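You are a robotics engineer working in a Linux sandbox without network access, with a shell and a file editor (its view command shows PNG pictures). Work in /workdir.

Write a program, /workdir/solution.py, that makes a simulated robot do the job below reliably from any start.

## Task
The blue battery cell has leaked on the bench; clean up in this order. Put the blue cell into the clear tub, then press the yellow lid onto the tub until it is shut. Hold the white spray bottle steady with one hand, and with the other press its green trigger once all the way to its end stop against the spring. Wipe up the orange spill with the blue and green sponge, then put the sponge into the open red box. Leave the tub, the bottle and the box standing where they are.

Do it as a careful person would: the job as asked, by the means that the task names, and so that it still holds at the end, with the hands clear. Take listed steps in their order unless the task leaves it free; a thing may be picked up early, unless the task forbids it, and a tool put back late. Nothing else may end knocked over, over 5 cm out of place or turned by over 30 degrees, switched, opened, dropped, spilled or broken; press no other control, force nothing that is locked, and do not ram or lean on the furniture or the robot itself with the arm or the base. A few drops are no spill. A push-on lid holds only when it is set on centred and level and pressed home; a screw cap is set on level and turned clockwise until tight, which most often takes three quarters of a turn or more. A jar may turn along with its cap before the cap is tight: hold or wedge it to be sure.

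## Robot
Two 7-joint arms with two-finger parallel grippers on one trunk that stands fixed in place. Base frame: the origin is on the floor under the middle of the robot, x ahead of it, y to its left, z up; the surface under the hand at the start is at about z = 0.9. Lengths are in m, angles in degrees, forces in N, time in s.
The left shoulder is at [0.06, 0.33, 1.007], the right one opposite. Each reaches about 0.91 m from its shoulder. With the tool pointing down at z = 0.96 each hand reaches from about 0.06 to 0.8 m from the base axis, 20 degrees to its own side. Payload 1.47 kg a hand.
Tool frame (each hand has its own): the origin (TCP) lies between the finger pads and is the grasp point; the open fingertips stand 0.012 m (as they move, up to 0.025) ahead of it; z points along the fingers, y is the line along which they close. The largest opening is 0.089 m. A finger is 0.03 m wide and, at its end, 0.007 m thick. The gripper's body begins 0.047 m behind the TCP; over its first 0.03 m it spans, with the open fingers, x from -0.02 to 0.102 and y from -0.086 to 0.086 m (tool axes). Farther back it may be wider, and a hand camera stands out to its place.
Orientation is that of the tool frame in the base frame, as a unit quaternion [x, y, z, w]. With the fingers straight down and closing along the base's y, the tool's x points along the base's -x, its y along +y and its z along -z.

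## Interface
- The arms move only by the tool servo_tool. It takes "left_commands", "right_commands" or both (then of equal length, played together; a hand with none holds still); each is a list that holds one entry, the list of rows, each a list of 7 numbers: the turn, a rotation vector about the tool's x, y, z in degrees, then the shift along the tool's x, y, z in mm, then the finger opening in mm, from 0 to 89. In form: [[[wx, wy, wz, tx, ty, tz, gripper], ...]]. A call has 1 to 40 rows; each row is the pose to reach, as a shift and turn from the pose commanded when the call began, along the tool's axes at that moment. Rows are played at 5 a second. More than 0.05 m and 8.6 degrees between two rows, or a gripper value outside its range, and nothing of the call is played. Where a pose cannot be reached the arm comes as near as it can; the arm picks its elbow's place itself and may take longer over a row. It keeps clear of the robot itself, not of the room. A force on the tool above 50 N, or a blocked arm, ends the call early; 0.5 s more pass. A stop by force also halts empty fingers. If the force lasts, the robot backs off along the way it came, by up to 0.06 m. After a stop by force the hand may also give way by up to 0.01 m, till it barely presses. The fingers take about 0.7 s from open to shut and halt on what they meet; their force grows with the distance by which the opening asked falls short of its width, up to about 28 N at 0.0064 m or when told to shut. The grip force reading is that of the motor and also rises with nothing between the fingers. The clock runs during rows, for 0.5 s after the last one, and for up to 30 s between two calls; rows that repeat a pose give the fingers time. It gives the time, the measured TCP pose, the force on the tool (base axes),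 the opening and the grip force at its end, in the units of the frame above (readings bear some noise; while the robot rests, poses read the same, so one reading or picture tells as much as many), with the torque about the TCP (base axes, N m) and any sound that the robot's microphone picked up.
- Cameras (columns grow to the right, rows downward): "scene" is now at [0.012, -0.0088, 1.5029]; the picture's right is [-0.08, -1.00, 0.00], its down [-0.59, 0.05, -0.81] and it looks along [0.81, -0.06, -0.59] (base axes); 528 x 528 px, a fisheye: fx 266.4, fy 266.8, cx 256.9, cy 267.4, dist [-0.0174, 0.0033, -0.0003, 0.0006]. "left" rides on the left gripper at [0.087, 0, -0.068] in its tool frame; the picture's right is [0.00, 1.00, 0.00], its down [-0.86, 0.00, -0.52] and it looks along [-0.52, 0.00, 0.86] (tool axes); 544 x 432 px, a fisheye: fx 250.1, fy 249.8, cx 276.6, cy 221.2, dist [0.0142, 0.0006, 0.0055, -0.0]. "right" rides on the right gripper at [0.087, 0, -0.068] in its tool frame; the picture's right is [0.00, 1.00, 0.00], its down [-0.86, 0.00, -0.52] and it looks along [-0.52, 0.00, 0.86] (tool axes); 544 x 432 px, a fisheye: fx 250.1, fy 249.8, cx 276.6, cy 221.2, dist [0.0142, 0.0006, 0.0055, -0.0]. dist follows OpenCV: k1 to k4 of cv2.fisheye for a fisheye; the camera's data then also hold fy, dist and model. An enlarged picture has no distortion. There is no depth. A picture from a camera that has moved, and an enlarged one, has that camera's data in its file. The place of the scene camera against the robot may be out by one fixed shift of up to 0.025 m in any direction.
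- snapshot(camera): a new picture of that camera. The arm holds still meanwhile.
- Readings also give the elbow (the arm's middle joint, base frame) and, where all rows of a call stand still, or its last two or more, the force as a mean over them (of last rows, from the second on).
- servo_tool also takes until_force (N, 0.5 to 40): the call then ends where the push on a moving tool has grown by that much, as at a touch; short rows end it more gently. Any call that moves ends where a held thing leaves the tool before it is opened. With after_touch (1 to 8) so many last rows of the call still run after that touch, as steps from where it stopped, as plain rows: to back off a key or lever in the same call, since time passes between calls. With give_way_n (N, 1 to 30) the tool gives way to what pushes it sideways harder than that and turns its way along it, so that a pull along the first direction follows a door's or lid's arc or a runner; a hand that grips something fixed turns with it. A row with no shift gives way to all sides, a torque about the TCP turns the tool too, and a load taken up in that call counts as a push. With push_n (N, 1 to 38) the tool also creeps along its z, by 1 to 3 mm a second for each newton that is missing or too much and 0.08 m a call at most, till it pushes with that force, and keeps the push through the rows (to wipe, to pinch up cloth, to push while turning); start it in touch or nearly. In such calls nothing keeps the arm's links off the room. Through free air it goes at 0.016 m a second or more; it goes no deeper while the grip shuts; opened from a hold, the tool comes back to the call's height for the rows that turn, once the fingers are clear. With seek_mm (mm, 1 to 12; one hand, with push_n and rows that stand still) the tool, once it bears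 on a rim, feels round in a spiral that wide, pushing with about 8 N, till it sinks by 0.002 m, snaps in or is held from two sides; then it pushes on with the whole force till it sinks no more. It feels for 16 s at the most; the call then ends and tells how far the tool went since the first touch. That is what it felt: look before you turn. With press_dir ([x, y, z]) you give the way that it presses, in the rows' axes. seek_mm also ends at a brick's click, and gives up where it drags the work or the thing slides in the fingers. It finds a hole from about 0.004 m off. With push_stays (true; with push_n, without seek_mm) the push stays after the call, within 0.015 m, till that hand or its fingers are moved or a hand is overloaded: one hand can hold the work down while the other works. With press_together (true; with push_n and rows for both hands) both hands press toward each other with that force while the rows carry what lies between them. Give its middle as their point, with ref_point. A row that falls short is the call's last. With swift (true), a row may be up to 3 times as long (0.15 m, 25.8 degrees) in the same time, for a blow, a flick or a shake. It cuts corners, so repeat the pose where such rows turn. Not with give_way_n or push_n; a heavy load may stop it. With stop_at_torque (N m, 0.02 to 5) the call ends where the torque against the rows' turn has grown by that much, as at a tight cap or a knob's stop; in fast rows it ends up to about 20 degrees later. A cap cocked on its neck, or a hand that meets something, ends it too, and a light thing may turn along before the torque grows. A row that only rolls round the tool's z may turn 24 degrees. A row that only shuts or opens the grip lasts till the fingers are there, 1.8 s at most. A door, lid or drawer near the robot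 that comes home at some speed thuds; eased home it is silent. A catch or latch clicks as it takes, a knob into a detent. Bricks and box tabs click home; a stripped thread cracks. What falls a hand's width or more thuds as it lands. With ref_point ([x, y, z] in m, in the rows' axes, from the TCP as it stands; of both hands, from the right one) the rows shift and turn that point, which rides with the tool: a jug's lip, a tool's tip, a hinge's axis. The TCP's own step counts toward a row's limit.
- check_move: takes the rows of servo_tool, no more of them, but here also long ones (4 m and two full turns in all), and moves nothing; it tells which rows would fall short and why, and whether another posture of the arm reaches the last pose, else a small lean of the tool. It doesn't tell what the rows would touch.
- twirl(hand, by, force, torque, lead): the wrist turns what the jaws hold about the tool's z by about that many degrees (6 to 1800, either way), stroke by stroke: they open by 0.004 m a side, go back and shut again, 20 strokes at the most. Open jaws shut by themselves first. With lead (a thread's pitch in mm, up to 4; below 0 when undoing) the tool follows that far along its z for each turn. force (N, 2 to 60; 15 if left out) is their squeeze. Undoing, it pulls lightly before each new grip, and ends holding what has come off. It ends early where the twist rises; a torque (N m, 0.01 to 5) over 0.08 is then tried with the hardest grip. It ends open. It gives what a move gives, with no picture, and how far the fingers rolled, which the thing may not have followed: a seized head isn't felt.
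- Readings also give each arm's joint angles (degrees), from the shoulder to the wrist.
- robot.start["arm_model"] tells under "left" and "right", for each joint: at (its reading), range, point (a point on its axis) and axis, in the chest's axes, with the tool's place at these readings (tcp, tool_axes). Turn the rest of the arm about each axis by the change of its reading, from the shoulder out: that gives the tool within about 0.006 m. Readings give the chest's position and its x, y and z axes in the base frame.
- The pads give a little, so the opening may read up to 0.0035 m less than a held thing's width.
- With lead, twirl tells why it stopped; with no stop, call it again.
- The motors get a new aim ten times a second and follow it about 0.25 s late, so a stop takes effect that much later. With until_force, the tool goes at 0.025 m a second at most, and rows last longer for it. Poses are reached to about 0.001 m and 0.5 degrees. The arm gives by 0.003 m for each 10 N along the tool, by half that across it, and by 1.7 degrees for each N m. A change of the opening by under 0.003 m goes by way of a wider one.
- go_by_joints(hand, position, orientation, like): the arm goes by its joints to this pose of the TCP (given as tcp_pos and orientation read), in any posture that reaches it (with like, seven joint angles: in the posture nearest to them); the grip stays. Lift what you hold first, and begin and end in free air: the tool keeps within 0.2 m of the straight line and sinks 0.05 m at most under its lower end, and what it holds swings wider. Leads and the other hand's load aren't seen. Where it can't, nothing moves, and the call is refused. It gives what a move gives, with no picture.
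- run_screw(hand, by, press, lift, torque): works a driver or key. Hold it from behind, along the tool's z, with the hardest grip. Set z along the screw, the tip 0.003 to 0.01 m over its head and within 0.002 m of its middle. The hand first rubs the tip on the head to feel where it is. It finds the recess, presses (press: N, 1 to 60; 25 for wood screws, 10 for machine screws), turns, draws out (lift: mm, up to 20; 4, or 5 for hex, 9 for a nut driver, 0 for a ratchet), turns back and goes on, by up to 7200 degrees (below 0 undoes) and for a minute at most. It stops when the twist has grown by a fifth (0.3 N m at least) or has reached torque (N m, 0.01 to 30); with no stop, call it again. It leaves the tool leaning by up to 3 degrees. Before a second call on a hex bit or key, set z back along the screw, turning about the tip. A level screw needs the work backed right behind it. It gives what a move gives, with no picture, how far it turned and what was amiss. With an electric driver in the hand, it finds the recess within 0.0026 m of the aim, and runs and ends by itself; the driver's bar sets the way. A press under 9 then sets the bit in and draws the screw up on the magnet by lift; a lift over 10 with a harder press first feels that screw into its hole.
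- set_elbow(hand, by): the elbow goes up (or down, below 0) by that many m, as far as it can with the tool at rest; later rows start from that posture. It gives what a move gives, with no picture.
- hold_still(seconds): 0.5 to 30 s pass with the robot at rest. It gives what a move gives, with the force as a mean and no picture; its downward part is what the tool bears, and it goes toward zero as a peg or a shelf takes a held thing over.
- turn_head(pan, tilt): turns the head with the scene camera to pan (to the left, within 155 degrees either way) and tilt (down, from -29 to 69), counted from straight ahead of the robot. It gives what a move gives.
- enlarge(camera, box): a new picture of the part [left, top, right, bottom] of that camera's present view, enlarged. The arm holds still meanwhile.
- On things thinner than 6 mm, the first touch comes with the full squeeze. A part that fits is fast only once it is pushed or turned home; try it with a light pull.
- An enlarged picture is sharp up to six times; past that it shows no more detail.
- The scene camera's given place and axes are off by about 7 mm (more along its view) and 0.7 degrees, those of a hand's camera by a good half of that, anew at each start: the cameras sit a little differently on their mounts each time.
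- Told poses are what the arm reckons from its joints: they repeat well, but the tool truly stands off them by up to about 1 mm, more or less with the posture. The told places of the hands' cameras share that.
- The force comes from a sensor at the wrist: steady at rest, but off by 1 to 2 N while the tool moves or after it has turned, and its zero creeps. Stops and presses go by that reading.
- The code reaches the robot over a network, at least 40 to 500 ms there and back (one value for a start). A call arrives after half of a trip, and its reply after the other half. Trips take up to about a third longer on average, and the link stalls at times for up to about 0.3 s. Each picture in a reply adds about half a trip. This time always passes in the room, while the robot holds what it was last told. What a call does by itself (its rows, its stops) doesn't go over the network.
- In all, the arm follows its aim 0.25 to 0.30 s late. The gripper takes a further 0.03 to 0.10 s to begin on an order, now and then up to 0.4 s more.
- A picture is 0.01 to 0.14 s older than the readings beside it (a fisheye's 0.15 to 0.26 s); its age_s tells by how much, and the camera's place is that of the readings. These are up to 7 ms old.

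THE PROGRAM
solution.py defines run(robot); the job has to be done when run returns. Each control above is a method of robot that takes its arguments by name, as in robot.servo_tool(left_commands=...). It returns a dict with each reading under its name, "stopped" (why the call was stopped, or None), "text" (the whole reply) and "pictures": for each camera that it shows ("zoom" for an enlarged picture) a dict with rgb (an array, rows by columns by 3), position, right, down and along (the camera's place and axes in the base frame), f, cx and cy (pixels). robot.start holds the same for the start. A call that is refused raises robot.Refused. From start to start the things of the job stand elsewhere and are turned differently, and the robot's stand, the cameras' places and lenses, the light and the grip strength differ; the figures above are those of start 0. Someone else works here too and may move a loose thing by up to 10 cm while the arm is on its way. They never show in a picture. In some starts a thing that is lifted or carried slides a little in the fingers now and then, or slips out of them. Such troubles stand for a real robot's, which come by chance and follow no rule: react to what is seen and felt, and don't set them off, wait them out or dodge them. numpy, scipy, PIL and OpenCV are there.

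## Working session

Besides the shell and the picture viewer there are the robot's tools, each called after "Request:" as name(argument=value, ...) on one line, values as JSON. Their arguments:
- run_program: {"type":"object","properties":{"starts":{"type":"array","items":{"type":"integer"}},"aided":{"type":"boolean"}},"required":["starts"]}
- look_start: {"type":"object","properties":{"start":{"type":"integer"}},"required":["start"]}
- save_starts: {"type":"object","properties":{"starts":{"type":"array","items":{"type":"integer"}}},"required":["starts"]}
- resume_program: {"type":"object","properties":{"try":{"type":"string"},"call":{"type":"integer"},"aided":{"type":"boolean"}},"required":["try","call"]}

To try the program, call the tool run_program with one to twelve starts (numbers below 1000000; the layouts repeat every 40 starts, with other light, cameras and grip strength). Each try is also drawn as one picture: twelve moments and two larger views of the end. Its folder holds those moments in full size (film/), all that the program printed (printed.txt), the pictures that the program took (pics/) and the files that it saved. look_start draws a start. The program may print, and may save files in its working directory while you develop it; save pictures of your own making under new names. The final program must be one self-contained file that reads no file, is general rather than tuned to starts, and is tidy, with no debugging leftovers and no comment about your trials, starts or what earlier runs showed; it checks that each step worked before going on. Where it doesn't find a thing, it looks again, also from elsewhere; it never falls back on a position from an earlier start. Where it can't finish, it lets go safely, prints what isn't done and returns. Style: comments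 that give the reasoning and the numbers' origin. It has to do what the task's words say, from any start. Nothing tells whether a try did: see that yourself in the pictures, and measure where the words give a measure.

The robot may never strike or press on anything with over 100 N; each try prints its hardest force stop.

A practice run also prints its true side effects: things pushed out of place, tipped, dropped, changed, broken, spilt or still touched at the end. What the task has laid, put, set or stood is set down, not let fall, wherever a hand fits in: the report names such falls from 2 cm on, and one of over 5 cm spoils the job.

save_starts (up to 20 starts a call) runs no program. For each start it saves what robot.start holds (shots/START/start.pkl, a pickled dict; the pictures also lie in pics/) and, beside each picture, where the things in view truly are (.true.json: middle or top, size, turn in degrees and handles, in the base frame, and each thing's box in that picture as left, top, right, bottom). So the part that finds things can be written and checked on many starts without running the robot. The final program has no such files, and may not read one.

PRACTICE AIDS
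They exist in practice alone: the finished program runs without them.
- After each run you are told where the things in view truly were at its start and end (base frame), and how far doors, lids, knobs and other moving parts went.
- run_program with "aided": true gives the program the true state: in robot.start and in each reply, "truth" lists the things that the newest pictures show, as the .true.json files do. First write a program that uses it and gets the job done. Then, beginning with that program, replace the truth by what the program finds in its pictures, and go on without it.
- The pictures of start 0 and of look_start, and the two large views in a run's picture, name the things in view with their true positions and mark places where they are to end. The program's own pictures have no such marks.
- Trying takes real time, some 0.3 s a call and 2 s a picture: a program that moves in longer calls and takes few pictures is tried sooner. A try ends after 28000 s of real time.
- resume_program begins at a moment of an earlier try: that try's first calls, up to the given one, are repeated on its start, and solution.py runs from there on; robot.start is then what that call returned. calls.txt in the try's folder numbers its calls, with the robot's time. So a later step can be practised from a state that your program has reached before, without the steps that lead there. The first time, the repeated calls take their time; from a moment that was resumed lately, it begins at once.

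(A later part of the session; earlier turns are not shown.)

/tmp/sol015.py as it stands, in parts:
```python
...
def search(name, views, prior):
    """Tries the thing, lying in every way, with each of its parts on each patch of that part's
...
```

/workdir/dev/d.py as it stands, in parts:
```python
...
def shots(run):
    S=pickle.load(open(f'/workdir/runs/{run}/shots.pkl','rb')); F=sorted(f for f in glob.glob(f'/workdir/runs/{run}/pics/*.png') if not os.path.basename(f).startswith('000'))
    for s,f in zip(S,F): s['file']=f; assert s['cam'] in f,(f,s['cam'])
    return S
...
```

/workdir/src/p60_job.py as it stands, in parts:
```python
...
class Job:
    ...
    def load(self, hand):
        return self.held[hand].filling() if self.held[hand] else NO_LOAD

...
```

```bash
cd /workdir; grep -n -E "tub lid|sample tub|note (lid|tub)|heard|find (lid|tub)|Trouble:" runs/018_start21/log.txt | cut -c1-220 | sed -n 1,200p | awk '/\[.*0\.9[89]/ || /heard|Trouble|find|sample tub|note tub/' | head -50
```

```text
21:   find lid [0, 3] 1.0 False q 0.00
42:   find lid [0, 9, 3, 6] 1.0 True q 0.73
51:   note tub [ 0.814  -0.4359  0.9   ] 0 up [0. 0. 1.] err [-1. -3.  0.] 0
52:   find tub [0, 9, 3, 6] 1.0 True q 0.38
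61:   note tub [ 0.818  -0.4329  0.9   ] 0 up [0. 0. 1.] err [3. 0. 0.] 0
62:   find tub [12] 0.02 True q 0.58
87:   note tub [ 0.817  -0.4329  0.9   ] 0 up [0. 0. 1.] err [2. 0. 0.] 0
88:   find tub [16] 0.02 True q 0.42
104:   note tub [ 0.817  -0.4329  0.9   ] 0 up [0. 0. 1.] err [3. 0. 0.] 0
105:   find tub [18] 0.02 True q 0.64
112:   find lid [19, 20] 0.125 False q 0.25
170:   find lid [26, 27] 0.125 True q 0.57
228:   note tub [ 0.813  -0.4349  0.9   ] 0 up [0. 0. 1.] err [-1. -2.  0.] 0
229:   find tub [31] 0.02 True q 0.39
235:      moved tub lid [0.823, -0.444, 1.002] -> [0.824, -0.444, 0.988] tilt 12 yaw 60.0 
237:      moved tub lid [0.824, -0.444, 0.988] -> [0.823, -0.445, 0.989] tilt 13 yaw 60.0 
240:      moved sample tub [0.814, -0.433, 0.941] -> [0.808, -0.432, 0.941] tilt 0 yaw 57.0 
241:      moved tub lid [0.823, -0.445, 0.989] -> [0.809, -0.433, 0.993] tilt 13 yaw 60.0 
243:      moved tub lid [0.809, -0.433, 0.993] -> [0.809, -0.433, 0.991] tilt 12 yaw 60.0 
244:   note lid [ 0.8077 -0.431   0.9894] -40 up [-0.2 -0.   1. ] err [-1.  2. 16.] -40
246:      moved tub lid [0.809, -0.433, 0.991] -> [0.808, -0.431, 0.982] tilt 0 yaw 60.0 
257:   find lid [32, 33] 0.125 False q 0.26
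282:220 servo r 410.2 [0.8048, -0.4322, 1.0258] F [0.0, -0.1, -0.1] w 0.0 22.5   heard: snap
292:   find lid [39, 40] 0.125 True q 0.77
293:   find tub [39, 40] 0.05 False q 0.13
300:      moved sample tub [0.807, -0.431, 0.941] -> [0.822, -0.441, 0.941] tilt 0 yaw 61.0 
301:      moved tub lid [0.806, -0.431, 0.982] -> [0.821, -0.441, 0.982] tilt 0 yaw 64.0 
328:   find lid [44, 45] 0.125 False q 0.16
329:   find tub [44, 45] 0.05 False q 0.23
345:<run_path>.Trouble: the left hand finds no way to centre the lid
380:   find lid [46, 55, 49, 52] 1.0 True q 0.89
390:   find lid [58, 59] 0.125 False q 0.21
395:   find lid [59, 60] 0.125 False q 0.28
399:   find lid [60, 61] 0.125 False q 0.47
409:<run_path>.Trouble: the lid is not where it was
447:   find lid [62, 68, 65, 71] 1.0 True q 0.92
458:   find lid [74, 75] 0.125 False q 0.31
491:      moved tub lid [0.823, -0.441, 0.982] -> [0.821, -0.441, 0.982] tilt 0 yaw 64.0 
529:<run_path>.Trouble: stopped in row 6 (left hand): the arm was blocked (upper arm on something outside); the commanded pose is now the measured one
635:<run_path>.Trouble: stopped (left hand): the arm was blocked (upper arm on something outside); the commanded pose is now the measured one
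734:<run_path>.Trouble: stopped in row 35 (left hand): the arm was blocked; the commanded pose is now the measured one
835:<run_path>.Trouble: stopped in row 37 (left hand): the arm was blocked; the commanded pose is now the measured one
923:777 servo l 1415.5 [0.7717, 0.2201, 1.1064] F [12.3, 4.8, -2.0] w 0.0 21.5   heard: click hardest press of base, trunk or arm so far: 45 N stops so far: 4
```

```bash
cd /workdir; for f in runs/01[2-8]_*/log.txt; do if ! grep -q "heard: snap" $f && grep -q "== spray" $f; then echo $f; fi; done; grep -l "centre the lid\|does not go home" runs/*/printed.txt; grep -n -E "moved tub lid" runs/01[4-8]_*/log.txt | grep -E "0\.9[89][0-9]\] tilt [1-7] " | cut -c1-200 | head -20
```

```text
runs/018_start21/printed.txt
runs/014_start10/log.txt:262:      moved tub lid [0.498, 0.128, 0.991] -> [0.495, 0.133, 0.985] tilt 4 yaw -155.0 
runs/014_start9/log.txt:146:      moved tub lid [0.661, 0.378, 0.991] -> [0.66, 0.379, 0.985] tilt 3 yaw -91.0 
runs/015_start10/log.txt:149:      moved tub lid [0.489, 0.12, 0.992] -> [0.488, 0.12, 0.985] tilt 4 yaw -99.0 
runs/015_start25/log.txt:249:      moved tub lid [0.477, 0.044, 0.992] -> [0.478, 0.045, 0.985] tilt 4 yaw 151.0 
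runs/015_start3/log.txt:143:      moved tub lid [0.72, 0.32, 0.991] -> [0.719, 0.319, 0.985] tilt 3 yaw -103.0 
runs/015_start5/log.txt:147:      moved tub lid [0.64, 0.464, 0.992] -> [0.638, 0.465, 0.985] tilt 4 yaw -72.0 
runs/018_start0/log.txt:367:      moved tub lid [0.67, -0.295, 0.99] -> [0.671, -0.294, 0.985] tilt 4 yaw 55.0 
runs/018_start0/log.txt:410:      moved tub lid [0.671, -0.294, 0.985] -> [0.679, -0.305, 0.985] tilt 3 yaw 55.0 
runs/018_start37/log.txt:269:      moved tub lid [0.581, 0.424, 0.992] -> [0.58, 0.425, 0.985] tilt 4 yaw -83.0 
runs/018_start6/log.txt:168:      moved tub lid [0.743, -0.196, 0.991] -> [0.741, -0.197, 0.985] tilt 5 yaw -168.0 
runs/018_start6/log.txt:187:      moved tub lid [0.741, -0.197, 0.985] -> [0.742, -0.196, 0.984] tilt 5 yaw -168.0 
runs/018_start6/log.txt:210:      moved tub lid [0.742, -0.196, 0.985] -> [0.734, -0.207, 0.985] tilt 5 yaw -168.0 
runs/018_start8/log.txt:173:      moved tub lid [0.609, 0.468, 0.991] -> [0.609, 0.468, 0.985] tilt 4 yaw -103.0 
```

```bash
cd /workdir; sed -n 160,235p runs/018_start6/log.txt | cut -c1-200; echo; sed -n 360,425p runs/018_start0/log.txt | grep -E "moved|note|heard|find|F \[.*, [1-9][0-9]\.[0-9]\]" | cut -c1-200
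```

```text
121 servo l 241.7 [0.7068, -0.1397, 1.0078] F [-0.2, 0.0, -0.1] w 0.0095 28.3  
      moved battery cell [0.743, -0.202, 0.936] -> [0.741, -0.195, 0.936] tilt 0 yaw -158.0 
      moved sample tub [0.74, -0.201, 0.941] -> [0.739, -0.195, 0.941] tilt 0 yaw 68.0 
      moved tub lid [0.752, -0.212, 0.989] -> [0.743, -0.196, 0.993] tilt 12 yaw -169.0 
122 servo l 242.8 [0.7067, -0.1399, 1.0081] F [0.1, -0.1, 0.0] w 0.0136 0.0  
      moved tub lid [0.743, -0.196, 0.993] -> [0.743, -0.196, 0.991] tilt 13 yaw -169.0 
   note lid [ 0.7382 -0.1947  0.9894] -60 up [-0.2 -0.   1. ] err [-5.  1. 19.] -60
123 servo l 243.8 [0.6886, -0.1072, 1.0156] F [-0.1, -0.2, -0.1] w 0.0136 0.1  
      moved tub lid [0.743, -0.196, 0.991] -> [0.741, -0.197, 0.985] tilt 5 yaw -168.0 
124 servo l 244.8 [0.6886, -0.1076, 1.0448] F [0.0, 0.1, 0.2] w 0.0136 0.0  
   note lid [ 0.7421 -0.2     0.9785] 0 up [0. 0. 1.] err [ 1. -3.  4.] 0
125 servo l 253.7 [0.1976, 0.4781, 1.3229] F [0.2, -0.4, -0.5] w 0.0136 0.1  
126 servo l 254.8 [0.1609, 0.5002, 1.3217] F [-0.4, 0.1, -0.3] w 0.0136 0.0  
127 go_by l 255.9 [0.1604, 0.4995, 1.3204] F [-0.1, -0.1, -0.3] w 0.0136 0.1 0.0 
128 servo r 262.8 [0.6891, -0.1708, 1.1021] F [-1.5, 0.5, -1.3] w 0.0704 0.0  
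130 snapshot {'camera': 'right'} 21
   note lid [ 0.7412 -0.1975  0.9785] 0 up [0. 0. 1.] err [ 0. -0.  4.] 0
   spot lid 21 True q 0.99
131 servo r 265.6 [0.6889, -0.1719, 1.1024] F [-1.1, 0.5, -1.6] w 0.0 21.2  
132 servo r 267.3 [0.7466, -0.2004, 1.0721] F [-1.4, -0.1, -1.4] w 0.0 20.5  
134 snapshot {'camera': 'right'} 22
   note lid [ 0.7413 -0.1977  0.9785] 0 up [0. 0. 1.] err [ 0. -1.  4.] 0
   spot lid 22 True q 0.98
135 servo r 269.6 [0.7465, -0.2003, 1.0723] F [-1.1, 0.4, -1.2] w 0.0 21.3  
136 servo r 272.0 [0.7463, -0.2004, 1.0318] F [-0.1, -0.1, 0.2] w 0.0 21.7  
137 servo r 274.5 [0.746, -0.2004, 1.0179] F [0.0, -0.4, 0.8] w 0.0 21.5  stopped in row 8 (right hand): the force on the tool changed by as much as was asked; the commanded pose now lies on the
138 servo r 277.6 [0.7469, -0.1996, 1.0164] F [-3.4, -2.1, 20.1] w 0.0 22.0  
      moved tub lid [0.741, -0.197, 0.985] -> [0.742, -0.196, 0.984] tilt 5 yaw -168.0 
139 servo r 279.0 [0.7464, -0.2, 1.0258] F [-0.1, 0.1, 0.1] w 0.0 20.3  
140 servo r 280.0 [0.7466, -0.2003, 1.0285] F [0.2, 0.0, 0.2] w 0.0 21.0  
141 servo r 282.1 [0.7469, -0.1998, 1.0176] F [-0.3, 0.1, 0.9] w 0.0 20.7  stopped in row 8 (right hand): the force on the tool changed by as much as was asked; the commanded pose now lies on the
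142 servo r 283.2 [0.747, -0.1994, 1.0728] F [0.1, 0.0, -0.8] w 0.0 20.9  
143 servo r 287.2 [0.712, -0.2625, 1.058] F [0.9, 0.2, 1.0] w 0.0 21.0  
145 snapshot {'camera': 'right'} 23
146 servo r 297.3 [0.6586, -0.1554, 1.1026] F [0.2, 0.1, -0.2] w 0.0 21.5  
147 servo r 298.4 [0.6582, -0.1557, 1.0413] F [0.2, 0.2, 0.1] w 0.0 21.6  
149 snapshot {'camera': 'right'} 24
   note lid [ 0.7435 -0.1979  0.9765] 0 up [0. 0. 1.] err [ 2. -2.  3.] 0
   find lid [23, 24] 0.125 True q 0.89
   find tub [23, 24] 0.05 False q 0.23
150 servo r 300.8 [0.6583, -0.1557, 1.0419] F [0.4, 0.0, 0.1] w 0.0 20.8  
151 servo r 303.3 [0.666, -0.1171, 1.0649] F [-0.5, 0.0, -0.5] w 0.0 21.2  
152 go_by r 304.7 [0.6662, -0.1173, 1.0656] F [-0.4, -0.3, -0.1] w 0.0 20.5 2.0 
153 servo r 305.6 [0.6652, -0.1092, 1.0752] F [0.2, -0.2, -0.4] w 0.0 20.6  
154 servo r 307.8 [0.7711, -0.1275, 1.0376] F [0.0, -0.2, 0.0] w 0.0 21.6  
155 go_by r 309.2 [0.7711, -0.1295, 1.0392] F [-0.6, -0.2, -0.2] w 0.0 21.0 1.0 
156 servo r 311.9 [0.7715, -0.1275, 0.9877] F [0.0, 0.3, 0.0] w 0.0 21.2  
157 servo r 314.3 [0.7598, -0.1444, 0.9879] F [-0.1, 0.4, -0.1] w 0.0 20.7  
      moved battery cell [0.742, -0.195, 0.936] -> [0.734, -0.206, 0.936] tilt 0 yaw -158.0 
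      moved sample tub [0.739, -0.195, 0.941] -> [0.732, -0.206, 0.941] tilt 0 yaw 68.0 
      moved tub lid [0.742, -0.196, 0.985] -> [0.734, -0.207, 0.985] tilt 5 yaw -168.0 
158 servo r 315.7 [0.7712, -0.1273, 1.0382] F [0.4, 0.0, -0.6] w 0.0 21.4  
159 servo r 318.3 [0.6911, -0.1654, 1.1009] F [0.6, 0.1, 0.3] w 0.0 21.0  
161 snapshot {'camera': 'right'} 25
   note lid [ 0.7339 -0.2082  0.9765] 0 up [0. 0. 1.] err [-0. -1.  3.] 0
   spot lid 25 True q 0.98
162 servo r 320.5 [0.6911, -0.1654, 1.1008] F [0.5, 0.3, 0.0] w 0.0 21.2  
163 servo r 322.0 [0.7395, -0.209, 1.0723] F [0.3, 0.1, -0.1] w 0.0 20.9  
165 snapshot {'camera': 'right'} 26
   note lid [ 0.7339 -0.208   0.9765] 0 up [0. 0. 1.] err [-0. -1.  3.] 0
   spot lid 26 True q 0.97
166 servo r 325.0 [0.7391, -0.209, 1.0732] F [0.6, 0.4, 0.3] w 0.0 21.1  
167 servo r 327.5 [0.7391, -0.2093, 1.0322] F [0.1, 0.0, 0.0] w 0.0 21.1  
168 servo r 329.9 [0.7389, -0.2088, 1.0173] F [-0.3, -0.2, 0.9] w 0.0 22.5  stopped in row 9 (right hand): the force on the tool changed by as much as was asked; the commanded pose now lies on the
169 servo r 332.8 [0.7403, -0.2085, 1.0132] F [-2.3, 0.2, 13.4] w 0.0 22.1   heard: snap
      moved battery cell [0.734, -0.206, 0.936] -> [0.737, -0.207, 0.936] tilt 0 yaw -159.0 
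      moved sample tub [0.732, -0.206, 0.941] -> [0.735, -0.206, 0.941] tilt 0 yaw 68.0 
      moved tub lid [0.734, -0.207, 0.985] -> [0.735, -0.206, 0.981] tilt 0 yaw -168.0 
170 servo r 334.0 [0.7395, -0.2103, 1.0258] F [0.0, 0.2, 0.2] w 0.0 21.0  
171 servo r 335.2 [0.7399, -0.2095, 1.074] F [-0.4, 0.0, 0.1] w 0.0 20.4  
== spray cpu 34
172 servo r 340.6 [0.3017, -0.5787, 1.2255] F [1.0, 0.0, 0.8] w 0.0 20.9  
174 snapshot {'camera': 'right'} 27
   note bottle [ 0.2226 -0.6295  0.9   ] -68 up [0. 0. 1.] err [ 1. -1. -0.] -6
   spot bottle 27 True q 0.70
175 servo r 345.2 [0.2066, -0.6176, 1.2424] F [1.1, -0.1, 0.4] w 0.0 21.0  

      moved tub lid [0.687, -0.305, 0.99] -> [0.686, -0.304, 0.991] tilt 8 yaw 56.0 
      moved tub lid [0.686, -0.304, 0.991] -> [0.67, -0.295, 0.994] tilt 9 yaw 56.0 
      moved tub lid [0.67, -0.295, 0.994] -> [0.67, -0.295, 0.99] tilt 12 yaw 56.0 
   note lid [ 0.6668 -0.2901  0.9871] -30 up [-0.2  0.   1. ] err [-3.  5. 15.] -30
      moved tub lid [0.67, -0.295, 0.99] -> [0.671, -0.294, 0.985] tilt 4 yaw 55.0 
   note lid [ 0.6731 -0.2936  0.9785] 0 up [0. 0. 1.] err [2. 0. 3.] 0
   note lid [ 0.6691 -0.2906  0.9785] 0 up [0. 0. 1.] err [-2.  3.  3.] 0
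   note lid [ 0.6685 -0.2928  0.9785] 0 up [0. 0. 1.] err [-2.  1.  3.] 0
   note lid [ 0.6705 -0.2903  0.9765] 0 up [0. 0. 1.] err [-1.  4. -0.] 0
   find lid [57, 58] 0.125 True q 0.83
   find tub [57, 58] 0.05 False q 0.24
      moved battery cell [0.679, -0.299, 0.936] -> [0.687, -0.31, 0.936] tilt 0 yaw -130.0 
      moved sample tub [0.669, -0.292, 0.941] -> [0.677, -0.303, 0.941] tilt 0 yaw 63.0 
      moved tub lid [0.671, -0.294, 0.985] -> [0.679, -0.305, 0.985] tilt 3 yaw 55.0 
   note lid [ 0.6771 -0.3019  0.9765] 0 up [0. 0. 1.] err [-2.  3. -0.] 0
   note lid [ 0.6762 -0.3042  0.9765] 0 up [0. 0. 1.] err [-3.  1. -0.] 0
336 servo r 537.9 [0.6767, -0.3034, 1.0095] F [-3.1, -2.2, 19.1] w 0.0 22.1   heard: snap
      moved battery cell [0.687, -0.31, 0.936] -> [0.69, -0.31, 0.936] tilt 0 yaw -129.0 
```

```bash
cd /workdir; for f in runs/018_*/log.txt runs/015_*/log.txt; do n=$(grep -n "heard: click" $f | head -1 | cut -d: -f1); echo -n "$f $(grep -c 'heard: click' $f): "; [ -n "$n" ] && sed -n "$((n-8)),$((n+8))p" $f | grep -E "servo" | cut -c1-140 | python3 -c "
import sys,re
o=[]
for l in sys.stdin:
    F=eval(re.search(r'F (\[.*?\])',l).group(1)); o.append('%.1f'%((F[0]**2+F[1]**2)**.5)+('c' if 'click' in l else ''))
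print(*o)" || echo; done; grep -h "moved spray" runs/018_start10/log.txt | cut -c1-200 | head -20
```

```text
runs/018_start0/log.txt 0: 
runs/018_start10/log.txt 1: 0.1 0.9 0.9 3.2 5.9 7.3 8.8c 9.5 10.9 13.1 1.7
runs/018_start20/log.txt 1: 0.4 0.7 1.0 0.8 0.7 3.9 5.8 6.7 7.6c 8.3 9.1 12.0 13.7 14.2 0.8 0.5 0.4
runs/018_start21/log.txt 1: 4.7 4.8 4.9 9.0 10.7 11.8 13.2c 13.7 14.7 16.4 19.2
runs/018_start28/log.txt 1: 0.9 0.4 0.5 2.3 4.6 6.1c 8.6 9.3 9.9 13.0
runs/018_start29/log.txt 1: 4.9 5.1 0.7 0.8 3.1 6.2 6.6c 7.8 9.8 10.8 12.5
runs/018_start31/log.txt 0: 
runs/018_start35/log.txt 1: 1.1 1.4 1.1 2.5 4.0 5.3 7.6c 9.2 10.8 12.4 2.0
runs/018_start37/log.txt 1: 0.7 0.6 1.3 4.4 6.1 6.9 8.0c 8.7 9.2 9.8 11.1
runs/018_start6/log.txt 1: 0.5 0.3 2.5 4.0 6.3 7.8c 9.0 12.5 1.3 2.3
runs/018_start7/log.txt 1: 1.8 0.7 0.6 2.9 4.9 7.2c 9.1 9.8 13.4 2.0
runs/018_start8/log.txt 1: 2.2 2.9 5.7 6.7 7.9 8.8c 9.8 10.2 11.9 13.5
runs/015_start1/log.txt 1: 0.6 0.3 0.2 4.4 6.2 7.6c 9.1 10.0 10.6 13.0
runs/015_start10/log.txt 0: 
runs/015_start17/log.txt 1: 4.9 0.9 1.4 3.2 5.9 8.1c 9.8 10.5 12.6 15.7
runs/015_start25/log.txt 1: 2.7 2.9 6.7 8.8 10.0 11.5c 12.1 12.6 15.0 17.4 2.8
runs/015_start3/log.txt 1: 0.6 0.9 1.7 5.2 6.2 7.4c 8.7 10.4 11.6 12.7 15.2
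runs/015_start36/log.txt 1: 1.7 0.4 2.1 4.5 5.8 7.8c 8.5 9.5 11.2 13.0
runs/015_start4/log.txt 1: 4.2 0.1 0.1 2.6 5.3 7.2c 8.1 9.0 10.5 12.7
runs/015_start5/log.txt 1: 0.8 0.4 0.4 2.9 5.1 6.7 7.5c 8.6 9.2 9.5 10.5
      moved spray bottle trigger [0.295, 0.014, 1.125] -> [0.293, 0.013, 1.125] tilt None yaw None 3.6
      moved spray bottle trigger [0.293, 0.013, 1.125] -> [0.292, 0.012, 1.125] tilt None yaw None 8.4
      moved spray bottle trigger [0.292, 0.012, 1.125] -> [0.29, 0.011, 1.125] tilt None yaw None 15.1
      moved spray bottle trigger [0.29, 0.011, 1.125] -> [0.289, 0.011, 1.125] tilt None yaw None 18.2
      moved spray bottle trigger [0.289, 0.011, 1.125] -> [0.288, 0.01, 1.125] tilt None yaw None 20.0
      moved spray bottle trigger [0.288, 0.01, 1.125] -> [0.296, 0.015, 1.125] tilt None yaw None -0.0
```

```bash
cd /workdir; n=$(grep -n "Trouble: the right hand finds no way to a viewpoint" runs/018_start0/log.txt | head -1 | cut -d: -f1); sed -n "$((n-48)),$((n))p" runs/018_start0/log.txt | grep -v "^  File\|^    [a-z~^]" | cut -c1-170 | head -40;  n=$(grep -n "Trouble: stopped in row 1 (right" runs/018_start0/log.txt | head -1 | cut -d: -f1); sed -n "$((n-34)),$((n))p" runs/018_start0/log.txt | grep  "servo\|note\|go_by" | cut -c1-170 | tail -8
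```

```text
   note lid [ 0.881  -0.1983  0.9   ] 0 up [0. 0. 1.] err [1. 2. 0.] 0
   spot lid 19 True q 0.94
84 servo r 136.8 [0.7946, -0.1892, 1.0085] F [0.1, -0.1, 0.1] w 0.0 22.9  
85 servo r 139.0 [0.8503, -0.1761, 0.9788] F [0.0, -0.2, 0.0] w 0.0 22.2  
86 go_by r 140.4 [0.8505, -0.1758, 0.9784] F [-0.1, 0.0, -0.4] w 0.0 21.9 1.0 
87 servo r 142.0 [0.8901, -0.2074, 0.9863] F [0.1, -0.2, -0.1] w 0.0 22.7  
88 go_by r 143.1 [0.8905, -0.2072, 0.9862] F [0.2, 0.1, -0.1] w 0.0 22.1 2.0 
90 snapshot {'camera': 'right'} 20
   note lid [ 0.8799 -0.1981  0.9   ] 0 up [0. 0. 1.] err [-0.  2.  0.] 0
   spot lid 20 True q 0.95
91 servo r 145.1 [0.8897, -0.2069, 0.986] F [0.1, -0.1, -0.1] w 0.0 22.0  
92 servo r 147.3 [0.8894, -0.2075, 0.9519] F [0.1, -0.1, 0.1] w 0.0 22.4  
93 servo r 149.6 [0.8896, -0.2072, 0.9365] F [-0.3, 0.0, 0.9] w 0.0 22.2  stopped in row 9 (right hand): the force on the tool changed by as much as was asked; the comman
94 servo r 151.0 [0.89, -0.2066, 0.9361] F [-2.8, -0.8, 8.8] w 0.0 20.8  
95 servo r 155.2 [0.714, -0.0901, 0.936] F [3.3, -2.0, 11.8] w 0.0 22.0  
      moved tub lid [0.881, -0.2, 0.905] -> [0.712, -0.086, 0.905] tilt 0 yaw 90.0 
96 servo r 156.3 [0.7093, -0.0874, 0.9753] F [-0.1, 0.1, -0.2] w 0.0 22.6  
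      moved tub lid [0.712, -0.086, 0.905] -> [0.709, -0.085, 0.905] tilt 0 yaw 90.0 
   note lid [ 0.701  -0.0783  0.9   ] 0 up [0. 0. 1.] err [-8.  7.  0.] 0
97 servo r 159.2 [0.6476, -0.0513, 1.0138] F [-0.2, 0.0, 0.0] w 0.0 22.0  
98 servo r 160.3 [0.6476, -0.0511, 1.0135] F [0.0, 0.1, 0.1] w 0.0 21.7  
99 servo r 161.4 [0.6472, -0.0507, 1.0137] F [-0.3, -0.2, -0.2] w 0.0 22.3  
100 servo r 162.4 [0.6469, -0.0498, 1.0134] F [-0.3, 0.0, -0.2] w 0.0 22.2  
101 servo r 163.4 [0.6468, -0.0503, 1.0134] F [0.0, 0.2, -0.1] w 0.0 22.2  
102 servo r 165.2 [0.6466, -0.0501, 1.0143] F [-0.3, 0.0, -0.2] w 0.0 22.1  
103 servo r 166.2 [0.6485, -0.0513, 1.0145] F [-0.1, 0.0, 0.0] w 0.0 22.1  
104 servo r 167.2 [0.6484, -0.0518, 1.0155] F [0.0, -0.1, -0.1] w 0.0 22.0  
105 servo r 168.2 [0.648, -0.0519, 1.0156] F [-0.2, 0.0, -0.1] w 0.0 22.1  
106 servo r 169.2 [0.6475, -0.0482, 1.0138] F [0.0, 0.2, -0.2] w 0.0 22.0  
107 servo r 170.2 [0.6474, -0.0485, 1.0142] F [0.0, 0.1, -0.1] w 0.0 22.2  
108 servo r 171.2 [0.6472, -0.0484, 1.0144] F [0.2, -0.1, 0.0] w 0.0 22.7  
Traceback (most recent call last):
<run_path>.Trouble: the right hand finds no way to a viewpoint
   note lid [ 0.5291 -0.023   0.9   ] 0 up [0. 0. 1.] err [-12.   4.  -0.] 0
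177 servo r 277.1 [0.4762, -0.0506, 1.0176] F [0.3, 0.0, 0.0] w 0.0 22.5  
   note lid [ 0.5402 -0.0244  0.9   ] 0 up [0. 0. 1.] err [-1.  3. -0.] 0
180 servo r 280.6 [0.4764, -0.0506, 1.0176] F [0.0, 0.2, 0.0] w 0.0698 0.0  
181 servo r 284.0 [0.606, -0.0069, 0.9825] F [-0.1, 0.4, -0.2] w 0.0698 0.0  
   note lid [ 0.5404 -0.0249  0.9   ] 0 up [0. 0. 1.] err [-1.  2. -0.] 0
184 servo r 286.6 [0.6062, -0.0083, 0.9329] F [0.3, 0.4, -0.2] w 0.0698 0.0  
185 servo r 288.1 [0.606, -0.0081, 0.9186] F [-0.3, -0.4, 1.0] w 0.0706 0.1  stopped in row 1 (right hand): the force on the tool changed by as much as was asked; the com
```

```bash
cd /workdir; sed -n 96,110p runs/018_start0/calls.txt | cut -c1-420; python3 - <<'E'
import pickle,numpy as np
S=pickle.load(open('/workdir/runs/018_start0/shots.pkl','rb'))
for s in S[20:23]: print(s['n'],s['cam'],s['state']['right_joint angles'],s['state']['right_tcp_pos'])
E
sed -n '/^108 servo/,+22p' runs/018_start0/log.txt | grep "servo\|go_by" | cut -c1-150
```

```text
96 156.3 s servo_tool
97 159.2 s servo_tool
98 160.3 s servo_tool
99 161.4 s servo_tool
100 162.4 s servo_tool
101 163.4 s servo_tool
102 165.2 s servo_tool
103 166.2 s servo_tool
104 167.2 s servo_tool
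105 168.2 s servo_tool
106 169.2 s servo_tool
107 170.2 s servo_tool
108 171.2 s servo_tool
109 172.8 s hold_still
110 181.5 s servo_tool
90 right [11.6, 55.4, 2.2, 49.9, -45.1, 38.0, 59.5] [0.8905, -0.2071, 0.986]
118 right [76.1, -28.4, -27.7, 69.8, -18.1, 134.3, -141.5] [0.2863, -0.283, 1.3323]
121 right [76.6, -21.7, -26.4, 67.9, -12.7, 130.9, -136.4] [0.2862, -0.2143, 1.3318]
108 servo r 171.2 [0.6472, -0.0484, 1.0144] F [0.2, -0.1, 0.0] w 0.0 22.7  
110 servo r 181.5 [0.1932, -0.4938, 1.3106] F [0.1, 0.0, -0.1] w 0.0 22.3  
111 servo r 182.5 [0.1597, -0.5017, 1.3064] F [-0.1, -0.1, -0.2] w 0.0 22.6  
112 go_by r 183.4 [0.1604, -0.5, 1.3207] F [-0.3, 0.0, 0.0] w 0.0 22.1 1.0 
```

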